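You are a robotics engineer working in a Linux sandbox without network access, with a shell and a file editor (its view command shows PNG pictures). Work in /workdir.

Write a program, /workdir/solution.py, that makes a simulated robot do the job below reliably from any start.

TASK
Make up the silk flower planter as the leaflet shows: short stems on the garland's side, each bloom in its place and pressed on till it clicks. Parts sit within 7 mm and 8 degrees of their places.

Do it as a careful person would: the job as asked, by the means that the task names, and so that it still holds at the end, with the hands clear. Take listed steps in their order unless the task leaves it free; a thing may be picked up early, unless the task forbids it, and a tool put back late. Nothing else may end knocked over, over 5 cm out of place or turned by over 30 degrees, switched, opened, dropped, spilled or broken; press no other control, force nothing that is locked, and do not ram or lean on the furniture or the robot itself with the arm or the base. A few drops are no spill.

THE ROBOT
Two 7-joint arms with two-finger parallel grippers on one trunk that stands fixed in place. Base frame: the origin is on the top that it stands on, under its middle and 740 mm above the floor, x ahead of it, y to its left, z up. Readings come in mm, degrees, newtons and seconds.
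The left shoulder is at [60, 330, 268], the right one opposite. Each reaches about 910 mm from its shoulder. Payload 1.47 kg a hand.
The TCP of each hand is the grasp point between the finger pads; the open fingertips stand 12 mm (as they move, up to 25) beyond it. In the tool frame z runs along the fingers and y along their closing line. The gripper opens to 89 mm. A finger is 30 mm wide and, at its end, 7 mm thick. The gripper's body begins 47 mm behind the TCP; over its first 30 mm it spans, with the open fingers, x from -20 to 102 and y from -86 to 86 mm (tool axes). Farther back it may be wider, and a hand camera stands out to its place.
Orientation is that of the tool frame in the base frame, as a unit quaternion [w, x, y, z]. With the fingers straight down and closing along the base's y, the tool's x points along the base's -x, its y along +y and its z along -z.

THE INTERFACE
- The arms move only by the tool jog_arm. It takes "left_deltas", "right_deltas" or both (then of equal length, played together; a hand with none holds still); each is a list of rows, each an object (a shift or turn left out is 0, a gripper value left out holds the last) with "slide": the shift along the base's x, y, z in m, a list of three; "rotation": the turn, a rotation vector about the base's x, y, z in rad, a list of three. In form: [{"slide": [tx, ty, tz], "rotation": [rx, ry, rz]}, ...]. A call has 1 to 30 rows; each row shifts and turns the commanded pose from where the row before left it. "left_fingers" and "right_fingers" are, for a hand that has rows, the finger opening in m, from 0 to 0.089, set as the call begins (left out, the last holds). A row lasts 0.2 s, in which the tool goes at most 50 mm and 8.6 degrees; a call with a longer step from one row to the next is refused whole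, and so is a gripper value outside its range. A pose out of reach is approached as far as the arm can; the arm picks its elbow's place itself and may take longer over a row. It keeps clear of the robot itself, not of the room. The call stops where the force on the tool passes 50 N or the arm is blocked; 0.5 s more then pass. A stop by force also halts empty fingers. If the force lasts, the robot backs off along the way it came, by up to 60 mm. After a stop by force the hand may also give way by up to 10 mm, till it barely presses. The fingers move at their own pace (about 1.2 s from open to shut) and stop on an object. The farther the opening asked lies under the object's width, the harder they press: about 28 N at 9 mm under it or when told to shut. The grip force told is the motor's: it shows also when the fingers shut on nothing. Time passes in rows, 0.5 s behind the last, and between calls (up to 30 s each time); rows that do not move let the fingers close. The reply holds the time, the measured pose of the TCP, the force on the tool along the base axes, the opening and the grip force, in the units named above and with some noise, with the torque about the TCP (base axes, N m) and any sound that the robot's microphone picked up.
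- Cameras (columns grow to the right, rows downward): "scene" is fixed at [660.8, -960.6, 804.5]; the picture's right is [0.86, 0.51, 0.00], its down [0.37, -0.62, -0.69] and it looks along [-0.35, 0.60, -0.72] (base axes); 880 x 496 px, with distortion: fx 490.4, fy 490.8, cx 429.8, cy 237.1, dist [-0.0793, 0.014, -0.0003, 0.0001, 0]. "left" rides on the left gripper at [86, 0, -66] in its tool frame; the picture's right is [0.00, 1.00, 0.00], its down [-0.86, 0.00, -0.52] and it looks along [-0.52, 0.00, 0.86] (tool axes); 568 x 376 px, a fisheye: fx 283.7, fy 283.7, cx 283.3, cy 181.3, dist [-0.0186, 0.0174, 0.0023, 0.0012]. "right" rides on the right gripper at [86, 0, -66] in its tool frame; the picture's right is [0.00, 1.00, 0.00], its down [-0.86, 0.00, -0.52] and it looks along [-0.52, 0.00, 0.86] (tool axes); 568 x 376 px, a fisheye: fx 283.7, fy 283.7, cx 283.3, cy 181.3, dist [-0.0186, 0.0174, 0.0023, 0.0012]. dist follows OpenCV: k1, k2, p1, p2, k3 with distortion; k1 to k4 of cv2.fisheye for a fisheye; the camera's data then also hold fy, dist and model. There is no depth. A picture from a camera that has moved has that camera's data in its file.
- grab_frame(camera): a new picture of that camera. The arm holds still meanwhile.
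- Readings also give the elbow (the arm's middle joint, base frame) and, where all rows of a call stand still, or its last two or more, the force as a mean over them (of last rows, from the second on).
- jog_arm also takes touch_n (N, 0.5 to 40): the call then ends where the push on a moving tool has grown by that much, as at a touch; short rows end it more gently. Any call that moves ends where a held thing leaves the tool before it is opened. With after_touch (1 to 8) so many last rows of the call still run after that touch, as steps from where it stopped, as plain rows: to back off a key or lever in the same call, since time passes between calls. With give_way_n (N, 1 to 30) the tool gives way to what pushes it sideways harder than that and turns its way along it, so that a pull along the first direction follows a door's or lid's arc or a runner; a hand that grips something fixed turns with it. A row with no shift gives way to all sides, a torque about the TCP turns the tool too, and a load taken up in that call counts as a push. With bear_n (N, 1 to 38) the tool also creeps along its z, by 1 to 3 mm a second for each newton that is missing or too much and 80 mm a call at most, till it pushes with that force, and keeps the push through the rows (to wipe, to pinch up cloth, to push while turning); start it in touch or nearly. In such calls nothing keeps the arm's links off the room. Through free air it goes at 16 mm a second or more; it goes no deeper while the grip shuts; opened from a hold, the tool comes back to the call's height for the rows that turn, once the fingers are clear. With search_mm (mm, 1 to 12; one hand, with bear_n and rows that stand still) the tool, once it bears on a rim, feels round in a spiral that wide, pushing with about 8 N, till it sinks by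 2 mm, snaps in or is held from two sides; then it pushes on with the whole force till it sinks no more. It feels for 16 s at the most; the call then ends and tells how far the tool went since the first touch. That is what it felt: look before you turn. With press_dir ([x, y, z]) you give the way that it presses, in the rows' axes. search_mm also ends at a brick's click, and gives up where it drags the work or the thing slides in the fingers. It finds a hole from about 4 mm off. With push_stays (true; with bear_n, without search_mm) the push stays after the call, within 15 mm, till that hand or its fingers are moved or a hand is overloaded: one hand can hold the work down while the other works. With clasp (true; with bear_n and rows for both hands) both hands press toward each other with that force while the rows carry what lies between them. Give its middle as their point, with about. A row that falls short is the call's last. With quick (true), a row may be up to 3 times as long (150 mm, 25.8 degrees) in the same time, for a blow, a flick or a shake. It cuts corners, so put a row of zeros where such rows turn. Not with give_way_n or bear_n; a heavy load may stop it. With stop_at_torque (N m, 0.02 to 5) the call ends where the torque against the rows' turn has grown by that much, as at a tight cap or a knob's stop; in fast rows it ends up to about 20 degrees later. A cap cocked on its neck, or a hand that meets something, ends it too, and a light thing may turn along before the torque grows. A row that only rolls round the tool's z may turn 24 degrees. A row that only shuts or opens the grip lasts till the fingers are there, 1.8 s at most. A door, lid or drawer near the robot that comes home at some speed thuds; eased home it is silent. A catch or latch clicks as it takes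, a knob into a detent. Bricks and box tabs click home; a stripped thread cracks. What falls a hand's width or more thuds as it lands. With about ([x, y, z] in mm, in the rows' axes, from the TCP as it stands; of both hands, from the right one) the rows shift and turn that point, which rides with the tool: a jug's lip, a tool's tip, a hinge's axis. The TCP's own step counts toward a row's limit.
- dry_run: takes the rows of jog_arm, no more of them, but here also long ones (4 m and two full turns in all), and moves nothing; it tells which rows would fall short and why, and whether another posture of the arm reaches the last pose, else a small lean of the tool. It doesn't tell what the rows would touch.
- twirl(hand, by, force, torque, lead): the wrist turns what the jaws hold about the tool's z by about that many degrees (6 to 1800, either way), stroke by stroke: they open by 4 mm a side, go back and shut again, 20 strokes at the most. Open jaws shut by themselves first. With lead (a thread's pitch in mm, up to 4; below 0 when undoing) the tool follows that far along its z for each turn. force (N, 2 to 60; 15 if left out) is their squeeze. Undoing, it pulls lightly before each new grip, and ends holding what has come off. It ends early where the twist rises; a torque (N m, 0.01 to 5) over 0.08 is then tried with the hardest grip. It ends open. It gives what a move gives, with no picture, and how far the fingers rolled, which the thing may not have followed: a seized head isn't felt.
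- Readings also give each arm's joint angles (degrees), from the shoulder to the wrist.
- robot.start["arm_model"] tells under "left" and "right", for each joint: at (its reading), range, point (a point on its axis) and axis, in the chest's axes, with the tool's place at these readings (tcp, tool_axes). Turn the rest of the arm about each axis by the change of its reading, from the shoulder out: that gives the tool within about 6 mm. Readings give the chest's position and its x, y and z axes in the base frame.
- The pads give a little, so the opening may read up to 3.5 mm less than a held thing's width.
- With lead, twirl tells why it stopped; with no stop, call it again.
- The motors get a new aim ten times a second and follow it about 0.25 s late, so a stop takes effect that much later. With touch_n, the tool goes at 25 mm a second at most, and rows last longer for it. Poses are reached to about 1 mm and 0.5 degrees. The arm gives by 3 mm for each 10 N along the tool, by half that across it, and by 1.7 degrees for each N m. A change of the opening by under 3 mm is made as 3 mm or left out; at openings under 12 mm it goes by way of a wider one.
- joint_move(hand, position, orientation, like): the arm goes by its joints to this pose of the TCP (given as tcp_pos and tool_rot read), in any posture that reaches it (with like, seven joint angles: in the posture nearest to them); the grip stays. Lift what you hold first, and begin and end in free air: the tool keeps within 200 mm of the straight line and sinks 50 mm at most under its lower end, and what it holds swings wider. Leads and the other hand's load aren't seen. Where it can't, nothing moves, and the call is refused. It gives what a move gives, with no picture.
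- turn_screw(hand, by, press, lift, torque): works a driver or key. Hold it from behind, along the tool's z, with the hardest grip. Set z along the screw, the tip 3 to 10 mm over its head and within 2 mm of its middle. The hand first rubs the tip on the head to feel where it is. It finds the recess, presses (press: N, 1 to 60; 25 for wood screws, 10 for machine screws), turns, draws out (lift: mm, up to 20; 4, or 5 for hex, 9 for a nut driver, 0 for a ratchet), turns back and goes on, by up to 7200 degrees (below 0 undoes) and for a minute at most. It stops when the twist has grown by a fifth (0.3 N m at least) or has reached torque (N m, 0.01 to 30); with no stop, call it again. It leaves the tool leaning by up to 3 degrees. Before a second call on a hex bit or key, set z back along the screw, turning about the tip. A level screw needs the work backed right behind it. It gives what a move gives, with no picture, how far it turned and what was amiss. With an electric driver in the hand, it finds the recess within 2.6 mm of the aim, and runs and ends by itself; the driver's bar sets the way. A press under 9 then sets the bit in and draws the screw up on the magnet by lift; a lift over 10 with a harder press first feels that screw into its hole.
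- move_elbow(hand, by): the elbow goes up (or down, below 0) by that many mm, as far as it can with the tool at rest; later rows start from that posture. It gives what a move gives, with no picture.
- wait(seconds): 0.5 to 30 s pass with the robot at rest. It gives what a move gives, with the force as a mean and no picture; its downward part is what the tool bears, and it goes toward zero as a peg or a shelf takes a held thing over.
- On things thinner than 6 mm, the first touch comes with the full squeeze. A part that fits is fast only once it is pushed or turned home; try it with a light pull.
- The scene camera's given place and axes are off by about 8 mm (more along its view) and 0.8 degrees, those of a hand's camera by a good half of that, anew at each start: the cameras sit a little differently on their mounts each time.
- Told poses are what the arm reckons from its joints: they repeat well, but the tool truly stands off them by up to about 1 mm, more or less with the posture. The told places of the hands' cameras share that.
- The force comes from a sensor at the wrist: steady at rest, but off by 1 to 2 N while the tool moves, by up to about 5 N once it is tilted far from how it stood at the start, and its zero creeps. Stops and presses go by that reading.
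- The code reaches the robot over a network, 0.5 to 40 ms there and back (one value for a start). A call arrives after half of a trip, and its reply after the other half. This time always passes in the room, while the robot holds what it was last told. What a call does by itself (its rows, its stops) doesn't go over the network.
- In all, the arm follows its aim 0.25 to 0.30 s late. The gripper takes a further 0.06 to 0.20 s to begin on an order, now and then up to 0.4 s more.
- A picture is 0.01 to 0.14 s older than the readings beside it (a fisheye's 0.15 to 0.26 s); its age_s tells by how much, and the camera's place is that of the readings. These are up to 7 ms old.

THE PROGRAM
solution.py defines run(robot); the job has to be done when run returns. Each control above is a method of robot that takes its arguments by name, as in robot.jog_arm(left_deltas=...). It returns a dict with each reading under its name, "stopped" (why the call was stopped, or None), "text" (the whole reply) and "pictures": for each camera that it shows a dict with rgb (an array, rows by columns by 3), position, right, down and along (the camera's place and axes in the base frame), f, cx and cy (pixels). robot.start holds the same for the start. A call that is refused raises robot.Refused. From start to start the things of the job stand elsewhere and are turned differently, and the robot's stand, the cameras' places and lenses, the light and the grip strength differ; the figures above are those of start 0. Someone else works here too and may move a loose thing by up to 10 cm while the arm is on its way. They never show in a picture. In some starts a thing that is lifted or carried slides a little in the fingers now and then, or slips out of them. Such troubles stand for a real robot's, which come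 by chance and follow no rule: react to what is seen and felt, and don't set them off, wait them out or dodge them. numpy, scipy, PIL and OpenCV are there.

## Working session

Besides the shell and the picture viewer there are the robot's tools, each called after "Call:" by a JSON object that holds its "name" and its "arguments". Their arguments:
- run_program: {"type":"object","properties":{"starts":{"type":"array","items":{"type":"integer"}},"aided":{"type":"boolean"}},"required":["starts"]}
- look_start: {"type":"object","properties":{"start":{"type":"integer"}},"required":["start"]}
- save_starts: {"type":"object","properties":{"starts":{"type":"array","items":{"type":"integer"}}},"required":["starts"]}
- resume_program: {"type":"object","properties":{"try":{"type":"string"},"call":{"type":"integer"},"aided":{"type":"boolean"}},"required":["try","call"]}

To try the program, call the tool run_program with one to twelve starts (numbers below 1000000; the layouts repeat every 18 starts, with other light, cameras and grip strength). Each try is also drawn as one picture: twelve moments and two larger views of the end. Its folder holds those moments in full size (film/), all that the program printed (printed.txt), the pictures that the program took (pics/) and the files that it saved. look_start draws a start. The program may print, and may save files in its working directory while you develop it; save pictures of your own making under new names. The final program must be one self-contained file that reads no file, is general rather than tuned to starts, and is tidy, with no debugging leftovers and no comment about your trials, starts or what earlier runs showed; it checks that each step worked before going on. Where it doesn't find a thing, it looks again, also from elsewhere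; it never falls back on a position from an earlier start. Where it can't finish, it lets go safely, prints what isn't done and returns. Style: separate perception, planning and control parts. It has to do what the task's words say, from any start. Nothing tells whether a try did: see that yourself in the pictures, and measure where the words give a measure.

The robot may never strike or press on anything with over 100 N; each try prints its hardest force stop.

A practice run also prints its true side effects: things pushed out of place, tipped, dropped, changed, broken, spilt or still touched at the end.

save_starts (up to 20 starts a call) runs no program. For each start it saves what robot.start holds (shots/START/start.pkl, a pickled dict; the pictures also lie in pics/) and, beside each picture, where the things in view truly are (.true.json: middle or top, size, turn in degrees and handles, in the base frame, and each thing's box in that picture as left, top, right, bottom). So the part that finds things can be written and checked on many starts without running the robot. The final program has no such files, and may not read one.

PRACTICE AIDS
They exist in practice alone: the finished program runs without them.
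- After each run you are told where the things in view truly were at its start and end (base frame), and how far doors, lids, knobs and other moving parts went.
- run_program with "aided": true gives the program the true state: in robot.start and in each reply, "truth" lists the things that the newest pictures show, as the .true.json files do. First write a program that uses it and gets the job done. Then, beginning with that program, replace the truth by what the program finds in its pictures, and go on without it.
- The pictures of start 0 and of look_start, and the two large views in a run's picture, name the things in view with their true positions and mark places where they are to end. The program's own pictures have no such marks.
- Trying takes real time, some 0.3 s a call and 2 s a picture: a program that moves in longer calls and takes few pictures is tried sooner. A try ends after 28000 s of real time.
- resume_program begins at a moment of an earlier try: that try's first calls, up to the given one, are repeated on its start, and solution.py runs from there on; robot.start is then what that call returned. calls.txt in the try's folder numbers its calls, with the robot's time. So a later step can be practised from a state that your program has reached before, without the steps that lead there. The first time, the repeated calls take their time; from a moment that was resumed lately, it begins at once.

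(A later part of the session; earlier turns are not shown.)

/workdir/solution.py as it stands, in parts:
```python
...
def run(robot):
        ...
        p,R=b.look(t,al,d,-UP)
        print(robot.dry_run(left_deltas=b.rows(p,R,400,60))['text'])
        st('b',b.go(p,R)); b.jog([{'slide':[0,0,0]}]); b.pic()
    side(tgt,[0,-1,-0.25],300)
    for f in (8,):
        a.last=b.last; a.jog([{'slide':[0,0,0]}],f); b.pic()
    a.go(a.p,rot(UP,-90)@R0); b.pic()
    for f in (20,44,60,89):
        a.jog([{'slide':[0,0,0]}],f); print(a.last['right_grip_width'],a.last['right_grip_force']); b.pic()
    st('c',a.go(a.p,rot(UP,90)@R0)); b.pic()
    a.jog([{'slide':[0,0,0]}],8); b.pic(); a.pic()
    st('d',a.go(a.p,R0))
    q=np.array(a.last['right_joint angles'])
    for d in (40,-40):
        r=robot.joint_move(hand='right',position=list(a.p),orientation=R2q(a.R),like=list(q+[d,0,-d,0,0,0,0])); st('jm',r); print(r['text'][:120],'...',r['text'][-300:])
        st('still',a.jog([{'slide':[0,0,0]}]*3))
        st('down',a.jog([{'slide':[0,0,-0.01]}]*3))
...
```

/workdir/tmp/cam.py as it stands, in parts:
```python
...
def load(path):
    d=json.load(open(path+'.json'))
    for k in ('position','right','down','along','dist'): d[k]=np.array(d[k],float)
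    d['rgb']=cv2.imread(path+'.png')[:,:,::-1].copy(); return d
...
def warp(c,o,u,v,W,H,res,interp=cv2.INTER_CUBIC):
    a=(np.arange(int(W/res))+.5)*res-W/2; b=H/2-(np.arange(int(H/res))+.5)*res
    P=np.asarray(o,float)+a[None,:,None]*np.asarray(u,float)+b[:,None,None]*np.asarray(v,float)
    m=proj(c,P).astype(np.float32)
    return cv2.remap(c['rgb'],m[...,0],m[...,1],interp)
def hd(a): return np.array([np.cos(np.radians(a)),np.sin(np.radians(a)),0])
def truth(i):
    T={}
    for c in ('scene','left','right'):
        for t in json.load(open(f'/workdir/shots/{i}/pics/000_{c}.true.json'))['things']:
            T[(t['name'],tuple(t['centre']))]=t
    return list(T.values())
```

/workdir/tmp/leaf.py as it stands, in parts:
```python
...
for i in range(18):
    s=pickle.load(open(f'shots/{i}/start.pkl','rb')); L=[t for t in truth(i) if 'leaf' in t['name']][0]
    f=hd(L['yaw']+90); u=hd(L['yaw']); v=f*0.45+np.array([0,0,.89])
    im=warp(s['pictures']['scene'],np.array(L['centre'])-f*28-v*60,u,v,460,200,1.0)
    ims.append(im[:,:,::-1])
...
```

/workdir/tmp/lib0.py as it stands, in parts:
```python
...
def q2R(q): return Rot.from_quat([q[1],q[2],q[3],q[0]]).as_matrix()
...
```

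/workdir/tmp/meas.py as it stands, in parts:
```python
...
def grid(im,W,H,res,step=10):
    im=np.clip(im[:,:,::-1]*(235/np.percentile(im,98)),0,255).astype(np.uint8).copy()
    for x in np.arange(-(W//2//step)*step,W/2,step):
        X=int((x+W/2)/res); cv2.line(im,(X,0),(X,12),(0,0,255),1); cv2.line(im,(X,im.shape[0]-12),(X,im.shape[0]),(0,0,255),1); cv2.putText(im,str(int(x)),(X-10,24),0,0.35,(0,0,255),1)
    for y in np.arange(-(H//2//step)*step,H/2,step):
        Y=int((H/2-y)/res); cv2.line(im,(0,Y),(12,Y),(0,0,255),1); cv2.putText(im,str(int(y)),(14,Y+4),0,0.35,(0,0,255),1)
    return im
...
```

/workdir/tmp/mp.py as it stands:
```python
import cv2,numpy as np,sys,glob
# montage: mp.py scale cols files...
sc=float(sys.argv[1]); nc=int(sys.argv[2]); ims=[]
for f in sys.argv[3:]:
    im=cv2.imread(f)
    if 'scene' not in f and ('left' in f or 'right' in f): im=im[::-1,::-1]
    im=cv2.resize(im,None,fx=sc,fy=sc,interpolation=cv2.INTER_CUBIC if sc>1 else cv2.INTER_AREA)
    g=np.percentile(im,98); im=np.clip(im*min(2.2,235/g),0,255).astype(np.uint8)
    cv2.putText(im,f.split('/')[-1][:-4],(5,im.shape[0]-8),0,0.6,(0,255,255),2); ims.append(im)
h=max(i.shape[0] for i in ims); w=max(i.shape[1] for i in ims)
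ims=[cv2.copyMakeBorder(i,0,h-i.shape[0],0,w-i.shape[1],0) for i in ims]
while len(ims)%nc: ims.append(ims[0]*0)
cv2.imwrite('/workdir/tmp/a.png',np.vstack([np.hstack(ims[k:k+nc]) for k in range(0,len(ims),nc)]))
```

```bash
cd /workdir && head -c 3500 runs/005_start6/printed.txt; cat runs/005_start6/calls.txt | tr '\n' ';'; ls runs/005_start6/pics/*left.png; python3 tmp/mp.py 1.1 3 $(ls runs/005_start6/pics/*left.png | tail -9)
```

```text
0 0.0 [-69.3, -15.2, -2.2, 121.9, -0.6, 73.2, 108.9] [185.5, -710.7, 293.8] [36.7, 14.9, 6.9, 98.1, -1.9, 67.2, -135.8] None
a 6.5 [-55.7, -46.8, 50.9, 119.6, 34.5, 93.4, 167.0] [399.5, -200.5, 330.8] [23.4, -34.8, -11.0, 119.0, -6.2, 95.3, -166.2] None
every row is in reach
STOP stopped in row 11 (left hand): the arm was blocked; the commanded pose is now the measured one
off by 83.12020261776975 t forearm leant on something, up to 46 N
chest position: [-0.0, -0.0, 267.8]
chest axes: [[1.0, 0.0, 0.0], [0.0, 1.0, 0.0], [0.0, 0.0, 1.0]]
hardest press of base, trunk or arm so far: 34 N
stops so far: 1
stopped in row 11 (left hand): the arm was blocked; the commanded pose is now the measured one
b 10.0 [-55.7, -46.8, 51.0, 119.6, 34.5, 93.4, 167.0] [399.6, -200.5, 330.8] [110.3, -57.0, -43.9, 117.1, -33.9, 73.2, -174.1] stopped in row 11 (left hand): the arm was blocked; the commanded pose is now the measured one
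19.6 0.0
43.5 0.1
59.7 0.1
88.7 0.0
c 25.0 [-97.6, -88.0, 40.6, 113.3, 62.7, 133.4, 47.2] [399.8, -199.9, 330.3] [110.3, -57.0, -43.9, 117.1, -33.9, 73.2, -174.2] None
d 29.9 [-111.1, -97.9, 30.5, 111.8, 68.8, 147.1, 130.0] [399.3, -199.5, 329.9] [110.3, -57.0, -43.9, 117.1, -33.9, 73.2, -174.2] None
jm 31.0 [-95.6, -87.1, 41.6, 113.9, 61.8, 131.2, 138.4] [399.2, -199.5, 329.6] [110.3, -57.0, -43.9, 117.1, -33.9, 73.2, -174.2] None
time_s: 31.0
left_tcp_pos: [377.5, 60.6, 454.4]
left_tool_rot: [0.209, 0.509, 0.81, -0.202]
left_force: [0.0, 0.0, -0.2] ... width: 7.7
right_grip_force: 0.0
right_joint angles: [-95.6, -87.1, 41.6, 113.9, 61.8, 131.2, 138.4]
right_elbow: [123.0, -44.0, 321.8]
chest position: [-0.0, -0.0, 267.8]
chest axes: [[1.0, 0.0, 0.0], [0.0, 1.0, 0.0], [0.0, 0.0, 1.0]]
hardest press of base, trunk or arm so far: 34 N
stops so far: 1
still 32.1 [-95.6, -87.2, 41.5, 113.9, 61.8, 131.2, 138.4] [399.2, -199.4, 329.6] [110.3, -57.0, -43.9, 117.1, -33.9, 73.2, -174.2] None
down 33.3 [-93.5, -91.0, 43.8, 118.8, 63.9, 129.3, 138.5] [399.3, -199.4, 299.7] [110.3, -57.0, -43.9, 117.1, -33.9, 73.2, -174.2] None
up 34.5 [-95.4, -87.1, 41.6, 114.0, 61.7, 131.0, 138.5] [399.1, -199.6, 329.9] [110.3, -57.0, -43.9, 117.1, -33.9, 73.2, -174.2] None
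down 35.6 [-93.4, -90.9, 43.9, 118.9, 63.8, 129.2, 138.6] [399.0, -199.5, 299.6] [110.3, -57.0, -43.9, 117.1, -33.9, 73.2, -174.2] None
up 36.8 [-95.3, -86.8, 41.6, 113.9, 61.5, 130.8, 138.5] [399.2, -199.7, 330.5] [110.3, -57.0, -43.9, 117.1, -33.9, 73.2, -174.2] None
jm 37.6 [-93.0, -84.9, 43.1, 114.3, 60.4, 128.4, 139.9] [399.1, -199.6, 330.0] [110.3, -57.0, -43.9, 117.1, -33.9, 73.2, -174.2] None
time_s: 37.6
left_tcp_pos: [377.5, 60.6, 454.4]
left_tool_rot: [0.209, 0.509, 0.81, -0.202]
left_force: [0.0, -0.1, -0.3 ... width: 7.7
right_grip_force: 0.1
right_joint angles: [-93.0, -84.9, 43.1, 114.3, 60.4, 128.4, 139.9]
right_elbow: [111.0, -43.9, 331.9]
chest position: [-0.0, -0.0, 267.8]
chest axes: [[1.0, 0.0, 0.0], [0.0, 1.0, 0.0], [0.0, 0.0, 1.0]]
hardest press of base, trunk or arm so far: 34 N
stops so far: 1
still 38.8 [-93.0, -84.9, 43.0, 114.3, 60.4, 128.4, 139.9] [399.1, -199.6, 330.2] [110.3, -57.0, -43.9, 117.1, -33.9, 73.2, -174.2] None
down 39.9 [-91.1, -88.5, 45.4, 119.2, 62.5, 126.5, 139.9] [398.9, -199.9, 300.1] [110.3, -57.0, -43.9, 117.1, -33.9, 73.2, -174.2] None
up 41.1 [-92.2, -84.2, 43.5, 114.4, 59.9, 127.5, 140.4] [399.2, -199.7, 330.2] [110.3, -57.0, -43.9, 117.1, -33.9, 73.2, -174.2] None
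down 42.3 [-91.0, -88.4, 45.4, 119.1, 62.4, 126.4, 140.0] [398.8, -1991 2.5 s jog_arm;2 6.5 s jog_arm;3 6.5 s dry_run;4 10.0 s jog_arm;5 10.8 s jog_arm;6 10.8 s grab_frame;7 13.6 s jog_arm;8 13.6 s grab_frame;9 15.6 s jog_arm;10 15.6 s grab_frame;11 16.8 s jog_arm;12 16.9 s grab_frame;13 18.2 s jog_arm;14 18.2 s grab_frame;15 19.4 s jog_arm;16 19.4 s grab_frame;17 20.8 s jog_arm;18 20.9 s grab_frame;19 25.0 s jog_arm;20 25.1 s grab_frame;21 26.8 s jog_arm;22 26.9 s grab_frame;23 26.9 s grab_frame;24 29.9 s jog_arm;25 31.0 s joint_move;26 32.1 s jog_arm;27 33.3 s jog_arm;28 34.5 s jog_arm;29 35.6 s jog_arm;30 36.8 s jog_arm;31 37.6 s joint_move;32 38.8 s jog_arm;33 39.9 s jog_arm;34 41.1 s jog_arm;35 42.3 s jog_arm;36 43.4 s jog_arm;37 43.5 s dry_run;38 43.5 s dry_run;runs/005_start6/pics/000_left.png
runs/005_start6/pics/007_left.png
runs/005_start6/pics/010_left.png
runs/005_start6/pics/012_left.png
runs/005_start6/pics/014_left.png
runs/005_start6/pics/016_left.png
runs/005_start6/pics/019_left.png
runs/005_start6/pics/021_left.png
runs/005_start6/pics/024_left.png
runs/005_start6/pics/026_left.png
```

View /workdir/tmp/a.png

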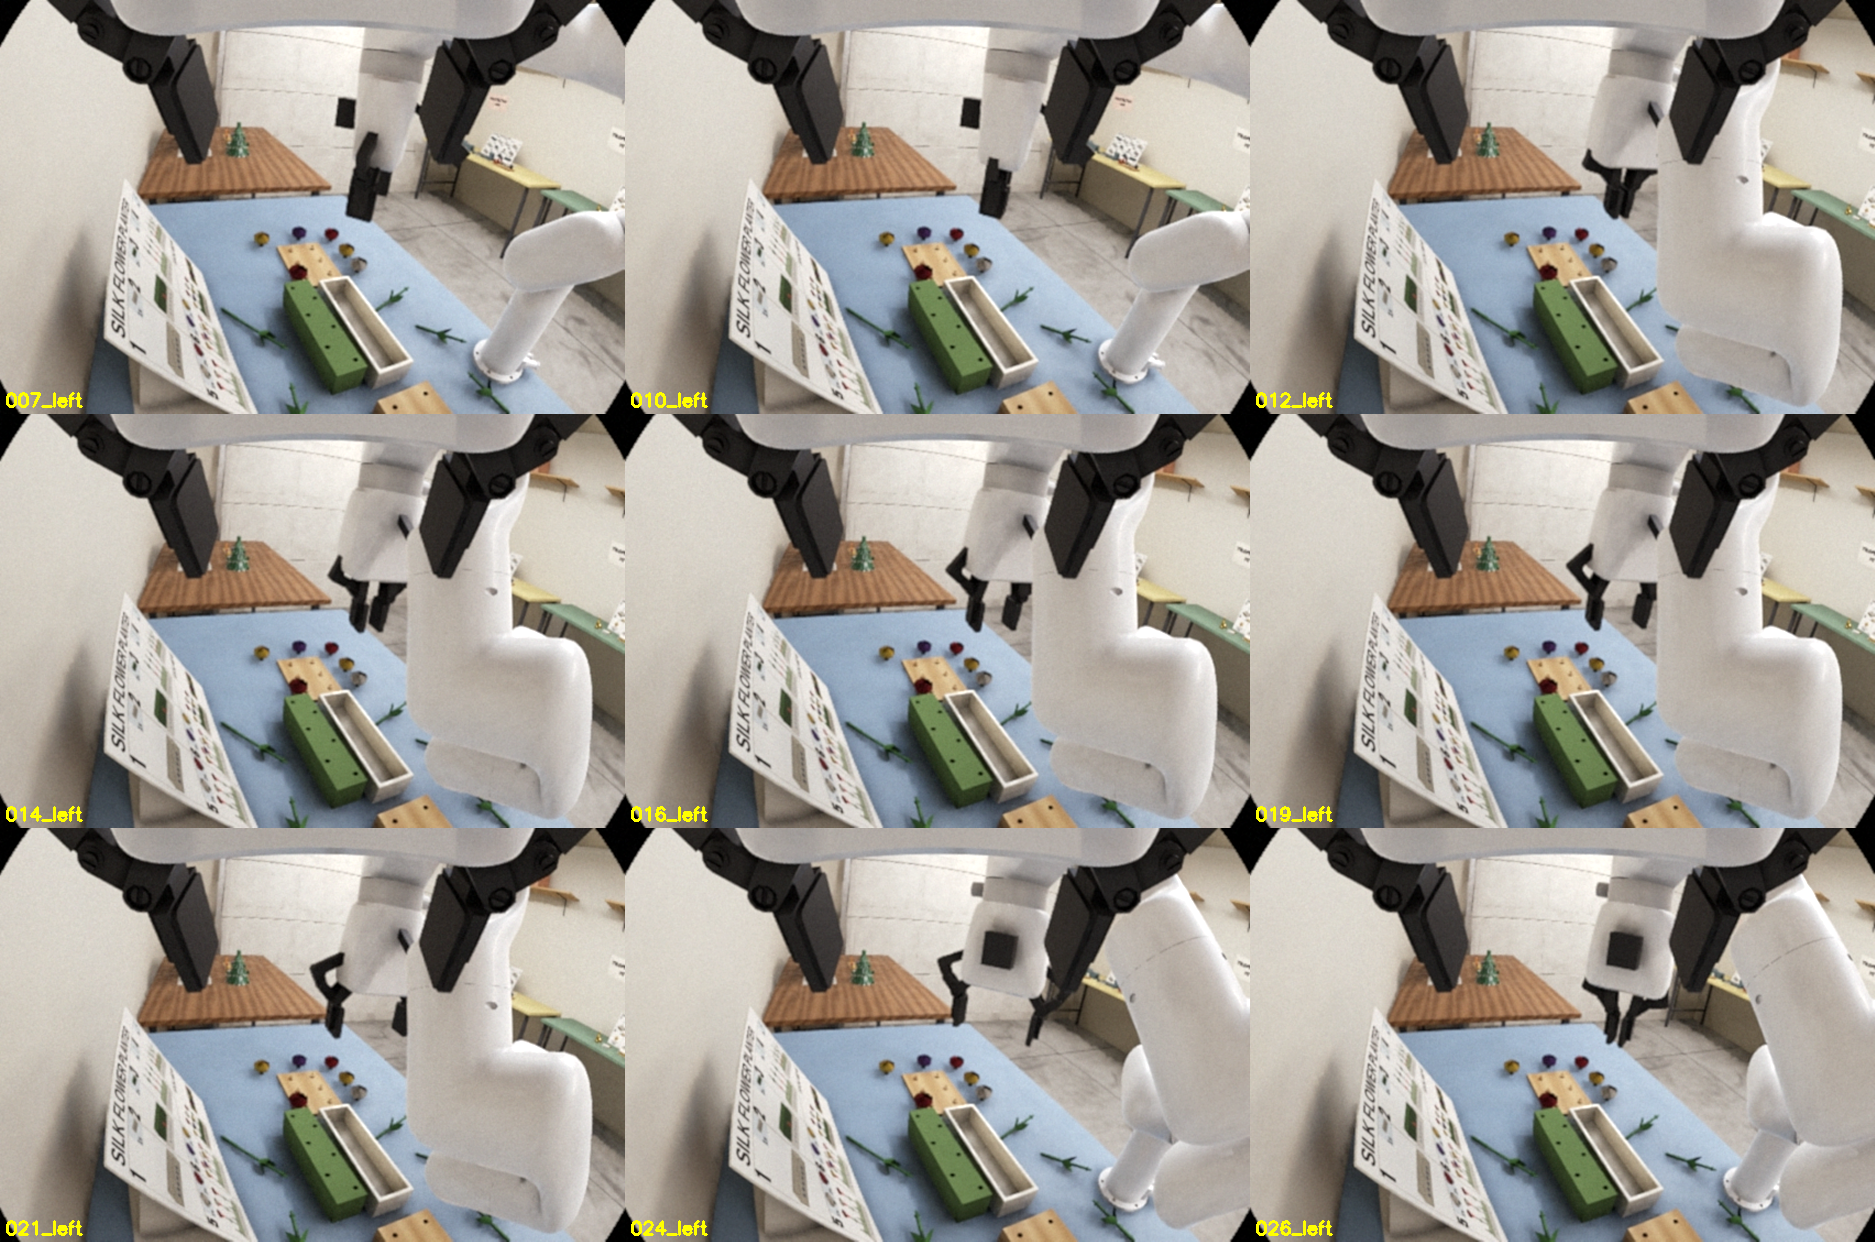

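```bash
cd /workdir && cat > tmp/room.py <<'E'
import sys; sys.path.insert(0,'tmp')
from cam import *
from meas import grid
ims=[]
for i in (0,1,6,14,3,5,7,17,12):
    s=pickle.load(open(f'shots/{i}/start.pkl','rb')); c=s['pictures']['scene']
    sg=-1 if truth(i)[0]['centre'][1]<0 else 1
    f=hd(-45*sg); u=hd(-45*sg-90)
    im=warp(c,np.array([0,0,0])+f*100-u*sg*300,u,f,2200,1500,3.5)
    im=im[:,:,::-1].copy()
    for x in range(-1400,1500,200):
        X=int((x+sg*300+1100)/3.5); cv2.line(im,(X,0),(X,im.shape[0]),(0,0,255),1); cv2.putText(im,str(x),(X+2,12),0,0.35,(0,0,255),1)
    for y in range(-600,900,200):
        Y=int((750-(y-100))/3.5); cv2.line(im,(0,Y),(im.shape[1],Y),(0,0,255),1); cv2.putText(im,str(y),(2,Y-2),0,0.35,(0,0,255),1)
    cv2.putText(im,str(i),(30,50),0,1,(0,255,255),2)
    ims.append(im)
cv2.imwrite('tmp/a.png',np.vstack([np.hstack(ims[k:k+3]) for k in range(0,9,3)]))
E
python3 tmp/room.py
cat > tmp/kin0.py <<'E'
import numpy as np, pickle
from scipy.spatial.transform import Rotation as Rot
def chain(m,q,chest=np.array([0,0,268.])):
    R=np.eye(3); t=np.zeros(3); out=[]
    for i in range(7):
        a=np.array(m['axis'][i]); a/=np.linalg.norm(a); p=np.array(m['point'][i])
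        out.append((R@p+t+chest,R@a))
        Ri=Rot.from_rotvec(a*np.radians(q[i]-m['at'][i])).as_matrix()
        t=R@(p-Ri@p)+t; R=R@Ri
    return out,R@np.array(m['tcp'])+t+chest,R@np.array(m['tool_axes']).T
if __name__=='__main__':
    np.set_printoptions(precision=3,suppress=True)
    for i in (6,3):
      s=pickle.load(open(f'shots/{i}/start.pkl','rb'))
      for h in ('left','right'):
        o,p,R=chain(s['arm_model'][h],np.zeros(7))
        print(h,np.array([a for a,b in o]).round(1).tolist(),np.array([b for a,b in o]).round(3).tolist(),p,R.round(3).tolist())
    s=pickle.load(open(f'shots/6/start.pkl','rb'))
    o,p,R=chain(s['arm_model']['left'],[110.3,-57.0,-43.9,117.1,-33.9,73.2,-174.2]); print(np.array([a for a,b in o]),p)
E
python3 tmp/kin0.py
```

```text
left [[60.0, 330.0, 268.0], [60.0, 330.0, 268.0], [60.0, 330.0, 561.0], [112.5, 330.0, 561.1], [35.1, 330.0, 903.6], [35.1, 330.0, 903.6], [-40.9, 330.0, 1000.6]] [[0.0, 0.0, -1.0], [-0.0, 1.0, 0.0], [-0.0, -0.0, -1.0], [-0.0, 1.0, -0.0], [-0.0, -0.0, -1.0], [0.0, 1.0, -0.0], [0.0, -0.0, -1.0]] [ -40.816  330.028 1150.405] [[-1.0, 0.0, -0.0], [-0.0, -1.0, 0.0], [-0.0, 0.0, 1.0]]
right [[60.0, -330.0, 268.0], [60.0, -330.0, 268.0], [60.0, -330.1, 561.0], [112.5, -330.0, 561.0], [34.9, -330.0, 903.5], [34.9, -330.0, 903.5], [-41.0, -330.0, 1000.5]] [[0.0, 0.0, 1.0], [0.0, 1.0, 0.0], [-0.0, -0.0, 1.0], [0.0, 1.0, -0.0], [0.0, 0.0, 1.0], [0.0, 1.0, 0.0], [0.0, -0.0, 1.0]] [ -40.983 -330.005 1150.304] [[-1.0, -0.0, 0.0], [0.0, -1.0, -0.0], [0.0, -0.0, 1.0]]
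left [[60.0, 330.0, 268.0], [60.0, 330.0, 268.0], [60.0, 330.0, 561.0], [112.6, 330.0, 561.1], [35.2, 330.0, 903.5], [35.2, 330.0, 903.5], [-40.8, 330.0, 1000.5]] [[0.0, 0.0, -1.0], [-0.0, 1.0, 0.0], [-0.0, -0.0, -1.0], [-0.0, 1.0, 0.0], [-0.0, 0.0, -1.0], [-0.0, 1.0, 0.0], [-0.0, 0.0, -1.0]] [ -40.727  329.989 1150.317] [[-1.0, 0.0, 0.0], [-0.0, -1.0, -0.0], [0.0, -0.0, 1.0]]
right [[60.0, -330.0, 268.0], [60.0, -330.0, 268.0], [60.0, -330.1, 561.0], [112.6, -330.0, 561.0], [35.0, -330.0, 903.4], [35.0, -330.0, 903.4], [-41.1, -330.0, 1000.4]] [[0.0, 0.0, 1.0], [0.0, 1.0, 0.0], [-0.0, -0.0, 1.0], [0.0, 1.0, -0.0], [-0.0, 0.0, 1.0], [0.0, 1.0, -0.0], [-0.0, 0.0, 1.0]] [ -41.078 -329.969 1150.25 ] [[-1.0, -0.0, -0.0], [0.0, -1.0, 0.0], [-0.0, 0.0, 1.0]]
[[ 60.    330.    268.   ]
 [ 60.    330.    268.   ]
 [145.275 560.446 427.615]
 [172.248 528.546 459.4  ]
 [321.825 252.987 617.559]
 [321.825 252.987 617.559]
 [357.466 141.535 579.015]] [377.378  60.508 454.604]
```

View /workdir/tmp/a.png

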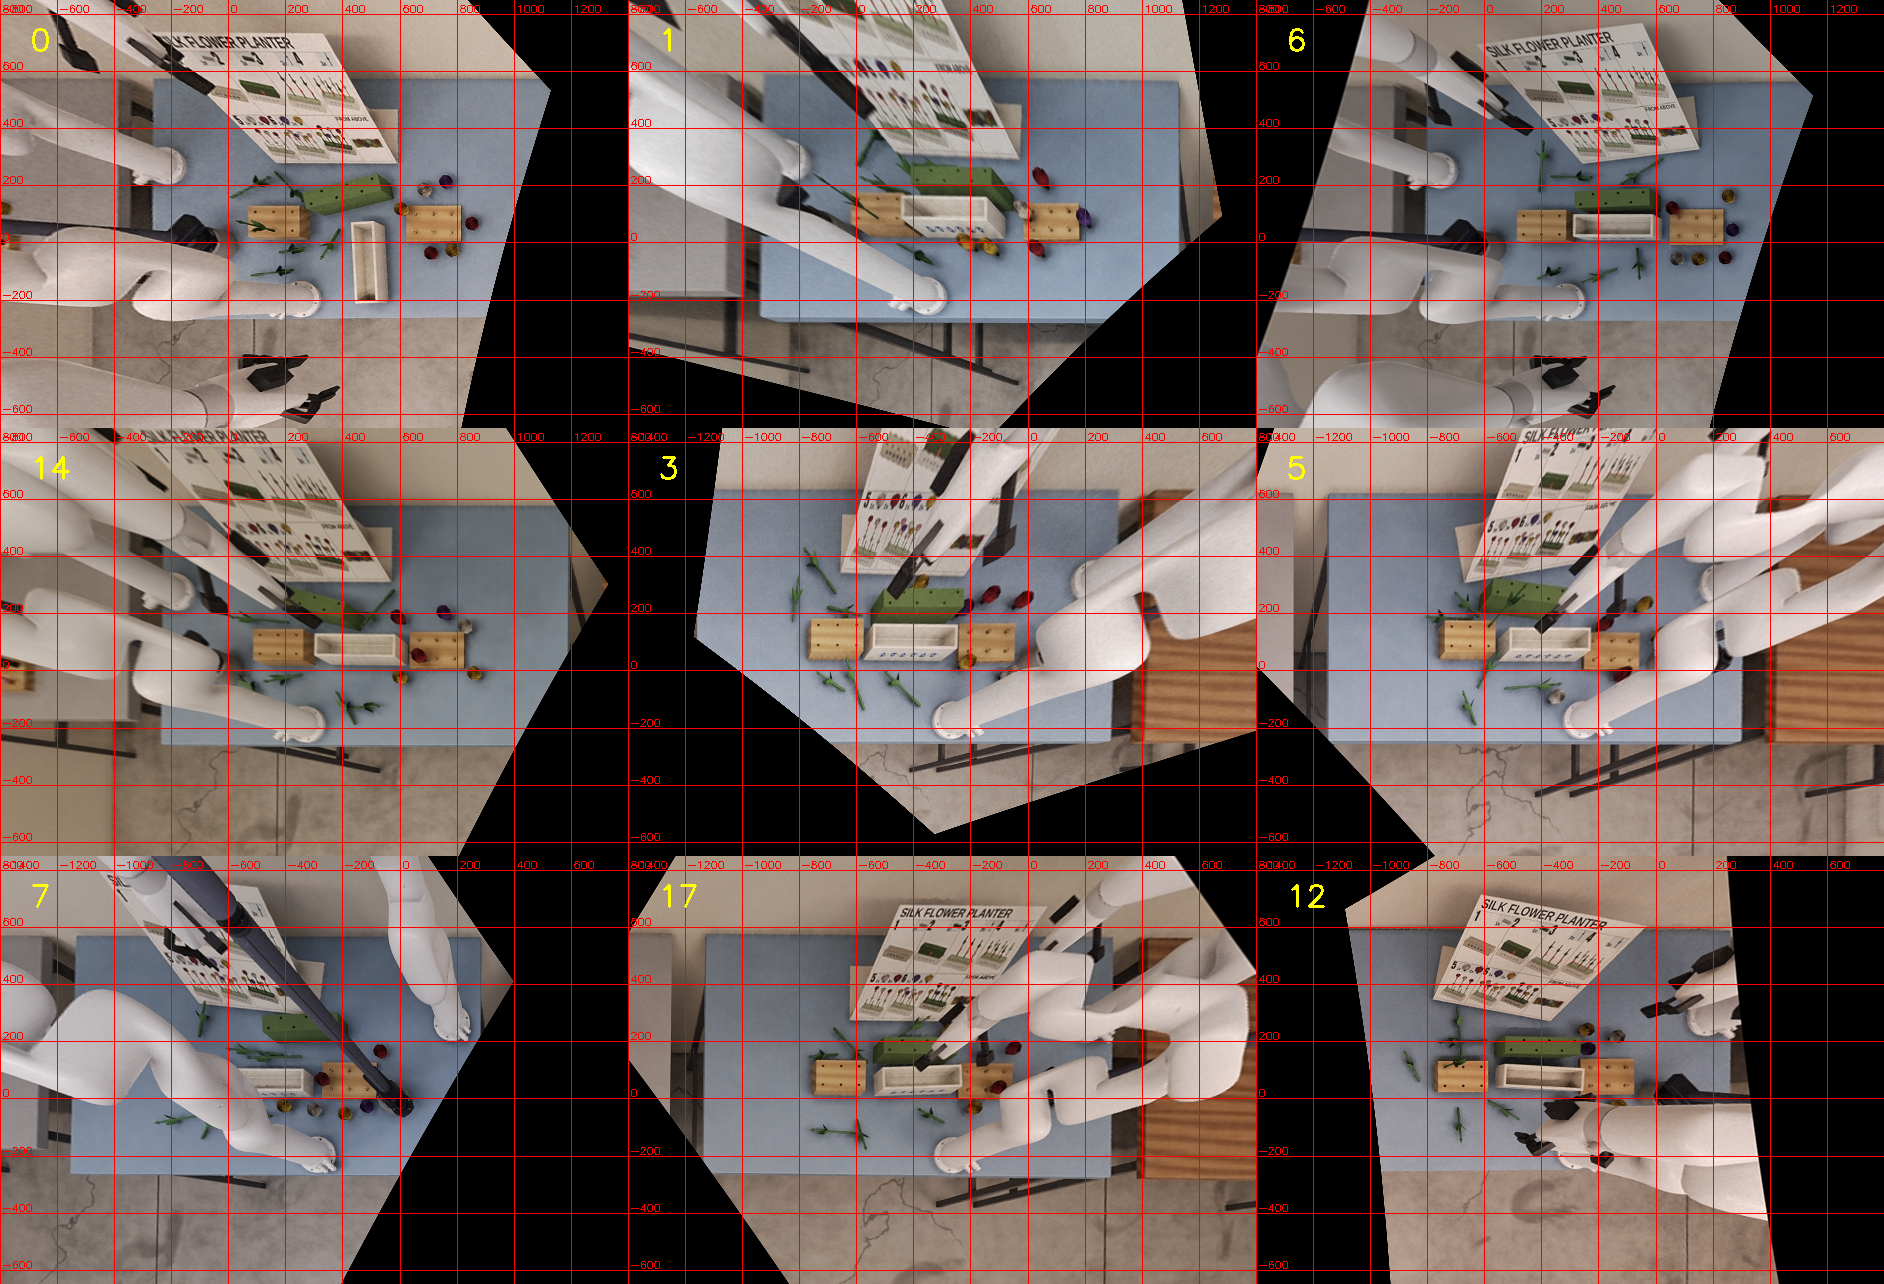

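```bash
mkdir -p /workdir/src && cd /workdir && cat > src/a_head.py <<'E'
"""Make up the silk flower planter with a two-armed robot.

Units are mm, degrees and newtons; places are in the base frame unless said otherwise.
The file has four parts: geometry, perception, planning and control.
"""
import itertools
from dataclasses import dataclass, field

import cv2
import numpy as np
from scipy import ndimage, optimize
from scipy.spatial.transform import Rotation

UP = np.array([0.0, 0.0, 1.0])
HANDS = ("left", "right")


class Trouble(Exception):
    """A step did not work out; the text says what was seen or felt."""


# ======================================================================================
# Geometry
# ======================================================================================

def unit(v):
    v = np.asarray(v, float)
    return v / np.maximum(np.linalg.norm(v, axis=-1, keepdims=True), 1e-12)


def norm(v):
    return np.linalg.norm(v, axis=-1)


def heading(degrees):
    """The level unit vector at this angle from the base's x."""
    a = np.radians(degrees)
    return np.stack([np.cos(a), np.sin(a), np.zeros_like(a)], -1)


def bearing(v):
    return np.degrees(np.arctan2(v[1], v[0]))


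def level(v):
    return np.asarray(v, float) * [1.0, 1.0, 0.0]


def turn(axis, degrees):
    return Rotation.from_rotvec(unit(axis) * np.radians(degrees)).as_matrix()


def angle_between(a, b):
    return np.degrees(np.arccos(np.clip(np.sum(unit(a) * unit(b), -1), -1, 1)))


def turn_between(a, b):
    """The smallest turn that takes direction a to direction b."""
    return turn(np.cross(a, b), angle_between(a, b))


def axes_from(z, x):
    """Right-handed axes (as columns) with this z, and x as near to the given one as can be."""
    z = unit(z)
    x = unit(np.asarray(x, float) - z * np.dot(x, z))
    return np.column_stack([x, np.cross(z, x), z])


class Pose:
    """A rigid placement: origin p and axes R (as columns)."""

    def __init__(self, p=(0, 0, 0), R=np.eye(3)):
        self.p, self.R = np.array(p, float), np.array(R, float)

    def __mul__(self, other):
        return Pose(self.p + self.R @ other.p, self.R @ other.R)

    def inverse(self):
        return Pose(-self.R.T @ self.p, self.R.T)

    def out(self, points):
        """From this frame to its parent."""
        return np.asarray(points, float) @ self.R.T + self.p

    def into(self, points):
        """From the parent to this frame."""
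        return (np.asarray(points, float) - self.p) @ self.R

    def shifted(self, shift):
        return Pose(self.p + shift, self.R)

    def turned(self, R, about):
        return Pose(about + R @ (self.p - about), R @ self.R)

    def gap(self, other):
        """Distance and angle to another pose."""
        angle = Rotation.from_matrix(other.R @ self.R.T).magnitude()
        return norm(other.p - self.p), np.degrees(angle)

    def toward(self, other, share):
        spin = Rotation.from_matrix(other.R @ self.R.T).as_rotvec()
        return Pose(self.p + share * (other.p - self.p),
                    Rotation.from_rotvec(share * spin).as_matrix() @ self.R)

    def nudged(self, six):
        """Shifted (mm) and turned (degrees) by six small numbers in its own axes."""
        return self * Pose(six[:3], Rotation.from_rotvec(np.radians(six[3:])).as_matrix())


def upright(p, yaw):
    return Pose(p, turn(UP, yaw))


E
cat > src/k_kin.py <<'E'
class Kinematics:
    """One arm's joints. All methods work on many postures at once (rows of seven degrees)."""

    def __init__(self, model, chest):
        self.low, self.high = np.array(model["range"], float).T
        frame = Pose(chest)
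        self.points, self.axes = [], []
        for point, axis, at in zip(model["point"], model["axis"], model["at"]):
            self.points.append(frame.out(point))
            self.axes.append(frame.R @ unit(axis))
            frame = frame * Pose().turned(turn(axis, -at), np.array(point))
        self.points, self.axes = np.array(self.points), np.array(self.axes)
        tool_axes = Rotation.from_matrix(np.array(model["tool_axes"]).T).as_matrix()
        self.tool = frame * Pose(model["tcp"], tool_axes)
        self.shoulder = self.points[0]
        self._cross = np.array([np.cross(np.eye(3), a) for a in self.axes])

    def links(self, q):
        """Turn and shift of the foot and the seven links from the posture with all joints at 0."""
        q = np.radians(np.atleast_2d(q))
        R = np.empty((len(q), 8, 3, 3))
        t = np.zeros((len(q), 8, 3))
        R[:, 0] = np.eye(3)
        sin, versine = np.sin(q)[..., None, None], 1 - np.cos(q)[..., None, None]
        joint = np.eye(3) + sin * self._cross + versine * (self._cross @ self._cross)
        for i in range(7):
            R[:, i + 1] = R[:, i] @ joint[:, i]
            t[:, i + 1] = t[:, i] + (R[:, i] - R[:, i + 1]) @ self.points[i]
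        return R, t

    def tool_poses(self, R, t):
        return t[:, 7] + R[:, 7] @ self.tool.p, R[:, 7] @ self.tool.R

    def pose(self, q):
        p, R = self.tool_poses(*self.links(q))
        return Pose(p[0], R[0])

    def room(self, q):
        """Degrees to the nearest end of a joint's range."""
        return np.minimum(q - self.low, self.high - q).min(-1)

    def solve(self, p, R, seeds, steps=30, centring=0.0):
        """Postures near the seeds that put the tool at places p with axes R, and which of them do."""
        q = np.array(seeds, float)
        lever = 250.0
        middle, half = (self.low + self.high) / 2, (self.high - self.low) / 2
        for step in range(steps + 1):
            link_R, link_t = self.links(q)
            tool_p, tool_R = self.tool_poses(link_R, link_t)
            spin = Rotation.from_matrix(R @ tool_R.transpose(0, 2, 1)).as_rotvec()
            error = np.concatenate([(p - tool_p) / lever, spin], 1)
            size = norm(error)
            if step == steps or (not centring and size.max() < 2e-4):
                break
            axes = np.einsum("nkij,kj->nki", link_R[:, :7], self.axes)
            points = np.einsum("nkij,kj->nki", link_R[:, :7], self.points) + link_t[:, :7]
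            Jt = np.concatenate([np.cross(axes, tool_p[:, None] - points) / lever, axes], 2)
            J = Jt.transpose(0, 2, 1)
            pull = -centring * ((q - middle) / half) ** 3 * (step < steps - 6)
            damping = (1e-5 + 0.05 * np.minimum(size, 1) ** 2)[:, None, None] * np.eye(6)
            wanted = error[..., None] - J @ pull[..., None]
            move = (Jt @ np.linalg.solve(J @ Jt + damping, wanted))[..., 0] + pull
            move *= np.minimum(1, 0.6 / np.maximum(np.abs(move).max(1, keepdims=True), 1e-9))
            q = np.clip(q + np.degrees(move), self.low, self.high)
        return q, size < 2e-3


E
cat > tmp/e1.py <<'E'
def quat(R):
    x,y,z,w=Rotation.from_matrix(R).as_quat(); return [w,x,y,z]
def run(robot):
    st=robot.start; c=st['pictures']['scene']
    K=Kinematics(st['arm_model']['right'],st['chest position'])
    q=np.array(st['right_joint angles']); rng=np.random.default_rng(0)
    mid=c['position']+c['along']*400
    def goto(P):
        nonlocal q
        seeds=np.vstack([q,q+rng.normal(0,30,(60,7))])
        Q,ok=K.solve(P.p,P.R,seeds,40,0.2)
        R,t=K.links(Q); el=t[:,4]+R[:,4]@K.points[3]
        ok&=(K.room(Q)>8)&(el[:,2]>380)
        for k in np.argsort(np.abs(Q-q).max(1)+1e4*~ok)[:5]:
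            if not ok[k]: print('no ik'); return False
            try:
                r=robot.joint_move(hand='right',position=list(P.p),orientation=quat(P.R),like=list(Q[k]))
            except robot.Refused as e:
                print('refused',e); continue
            print(np.round(Q[k]-q),np.round(np.array(r['right_joint angles'])-Q[k],1),np.round(r['right_tcp_pos']-P.p,1),r['time_s'],r['stopped']); q=np.array(r['right_joint angles']); return True
    def grip(w):
        r=robot.jog_arm(right_deltas=[{'slide':[0,0,0]}],right_fingers=w/1000); return r
    out=[]
    def pic(r):
        s=robot.grab_frame(camera='scene')['pictures']['scene']; out.append((r,s))
    z=unit(c['down'])
    for x,ws in ((c['right'],(89,8)),(-c['along'],(89,60,44,20,8,0)),(c['along'],(89,8)),(-c['right'],(8,))):
        Rr=axes_from(z,x)
        if goto(Pose(mid+z*60,Rr)):
            for w in ws: pic(grip(w))
    import pickle; pickle.dump(out,open('grip.pkl','wb'))
E
cat src/a_head.py src/k_kin.py tmp/e1.py > solution.py
```

```text
(no output)
```

Call:
{"name": "run_program", "arguments": {"starts": [0]}}

```text
start 0: the program ran to its end; ended at 29 s after 26 calls; force stops 0; side effects: none; picture: runs/006_start0/film.png
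truly, at the start (base frame, mm): garland planter middle [323.0, -425.0, 26.0], turned -132.0 degrees; stem holder middle [441.0, -217.0, 31.0], turned 149.0 degrees; short stem middle [164.0, -197.0, 12.0], turned -41.0 degrees; long stem middle [217.0, 60.0, 11.0], turned -24.0 degrees; short stem middle [182.0, -128.0, 66.0], turned -45.0 degrees; long stem middle [61.0, -202.0, 11.0], turned -40.0 degrees; short stem middle [269.0, -274.0, 12.0], turned -155.0 degrees; long stem middle [311.0, -34.0, 11.0], turned -87.0 degrees; silk bloom middle [551.0, -592.0, 20.0], turned -121.0 degrees; silk bloom middle [494.0, -547.0, 20.0], turned 102.0 degrees; silk bloom middle [702.0, -412.0, 20.0], turned -176.0 degrees; silk bloom middle [631.0, -378.0, 20.0], turned -142.0 degrees; silk bloom middle [531.0, -377.0, 30.0], turned -38.0 degrees; silk bloom middle [663.0, -575.0, 20.0], turned -35.0 degrees; planter leaflet middle [550.0, -11.0, 133.0], turned -45.0 degrees; stem block middle [202.0, -103.0, 18.0], turned -45.0 degrees
truly, at the end (base frame, mm): garland planter middle [323.0, -425.0, 26.0], turned -132.0 degrees; stem holder middle [441.0, -217.0, 31.0], turned 149.0 degrees; short stem middle [164.0, -197.0, 12.0], turned -41.0 degrees; long stem middle [217.0, 60.0, 11.0], turned -24.0 degrees; short stem middle [182.0, -128.0, 66.0], turned -45.0 degrees; long stem middle [61.0, -202.0, 11.0], turned -40.0 degrees; short stem middle [269.0, -274.0, 12.0], turned -155.0 degrees; long stem middle [311.0, -34.0, 11.0], turned -87.0 degrees; silk bloom middle [551.0, -592.0, 20.0], turned -121.0 degrees; silk bloom middle [494.0, -547.0, 20.0], turned 102.0 degrees; silk bloom middle [702.0, -412.0, 20.0], turned -176.0 degrees; silk bloom middle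 [631.0, -378.0, 20.0], turned -142.0 degrees; silk bloom middle [531.0, -377.0, 30.0], turned -38.0 degrees; silk bloom middle [663.0, -575.0, 20.0], turned -35.0 degrees; planter leaflet middle [550.0, -11.0, 133.0], turned -45.0 degrees; stem block middle [202.0, -103.0, 18.0], turned -45.0 degrees
[  -2.   23.   42.  -28.  -35.  -31. -158.] [ 5.3 -0.9 -6.   0.3  1.3 -0.6 -0.6] [ 0.4  0.2 -0.1] 3.9 None
[-62. -31.  43.   1.  50.  -3.  60.] [-0.1 -0.1  0.  -0.1  0.2  0.   0.1] [ 0.3 -0.2 -0.4] 8.6 None
[  39.   59.    5.   -4.  -89.   23. -134.] [-0.2 -1.7 -1.4 -0.   2.1 -1.2 -0.5] [ 0.  -0.1 -0.1] 19.8 None
[-39. -61.  -7.   4.  94. -20. 220.] [ 0.3 -0.1 -0.3  0.2  0.4 -0.1 -0.4] [-0.1  0.2  0. ] 28.6 None
```

```bash
cd /workdir && ls runs/006_start0 && cat > tmp/g.py <<'E'
import sys; sys.path.insert(0,'tmp')
from cam import *
from meas import grid
from lib0 import q2R
out=pickle.load(open('runs/006_start0/grip.pkl','rb')); ims=[]
for r,c in out:
    R=q2R(r['right_tool_rot']); p=np.array(r['right_tcp_pos'])
    side=abs(R[:,0]@c['along'])<.5
    u=R[:,0] if side else R[:,1]
    im=grid(warp(c,p-R[:,2]*70,u,-R[:,2],240,220,0.4),240,220,0.4)
    cv2.putText(im,('x' if side else 'y')+' w=%.1f'%r['right_grip_width'],(50,60),0,0.7,(255,0,0),2)
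    cv2.drawMarker(im,(300,int(180/0.4)),(0,0,255),0,10)
    ims.append(im)
sel=[0,1,10,2,4,6,7,8,9]
cv2.imwrite('tmp/a.png',np.vstack([np.hstack([ims[j] for j in sel[k:k+3]]) for k in range(0,9,3)]))
E
python3 tmp/g.py
```

```text
calls.txt
film
film.png
grip.pkl
pics
printed.txt
solution.py
```

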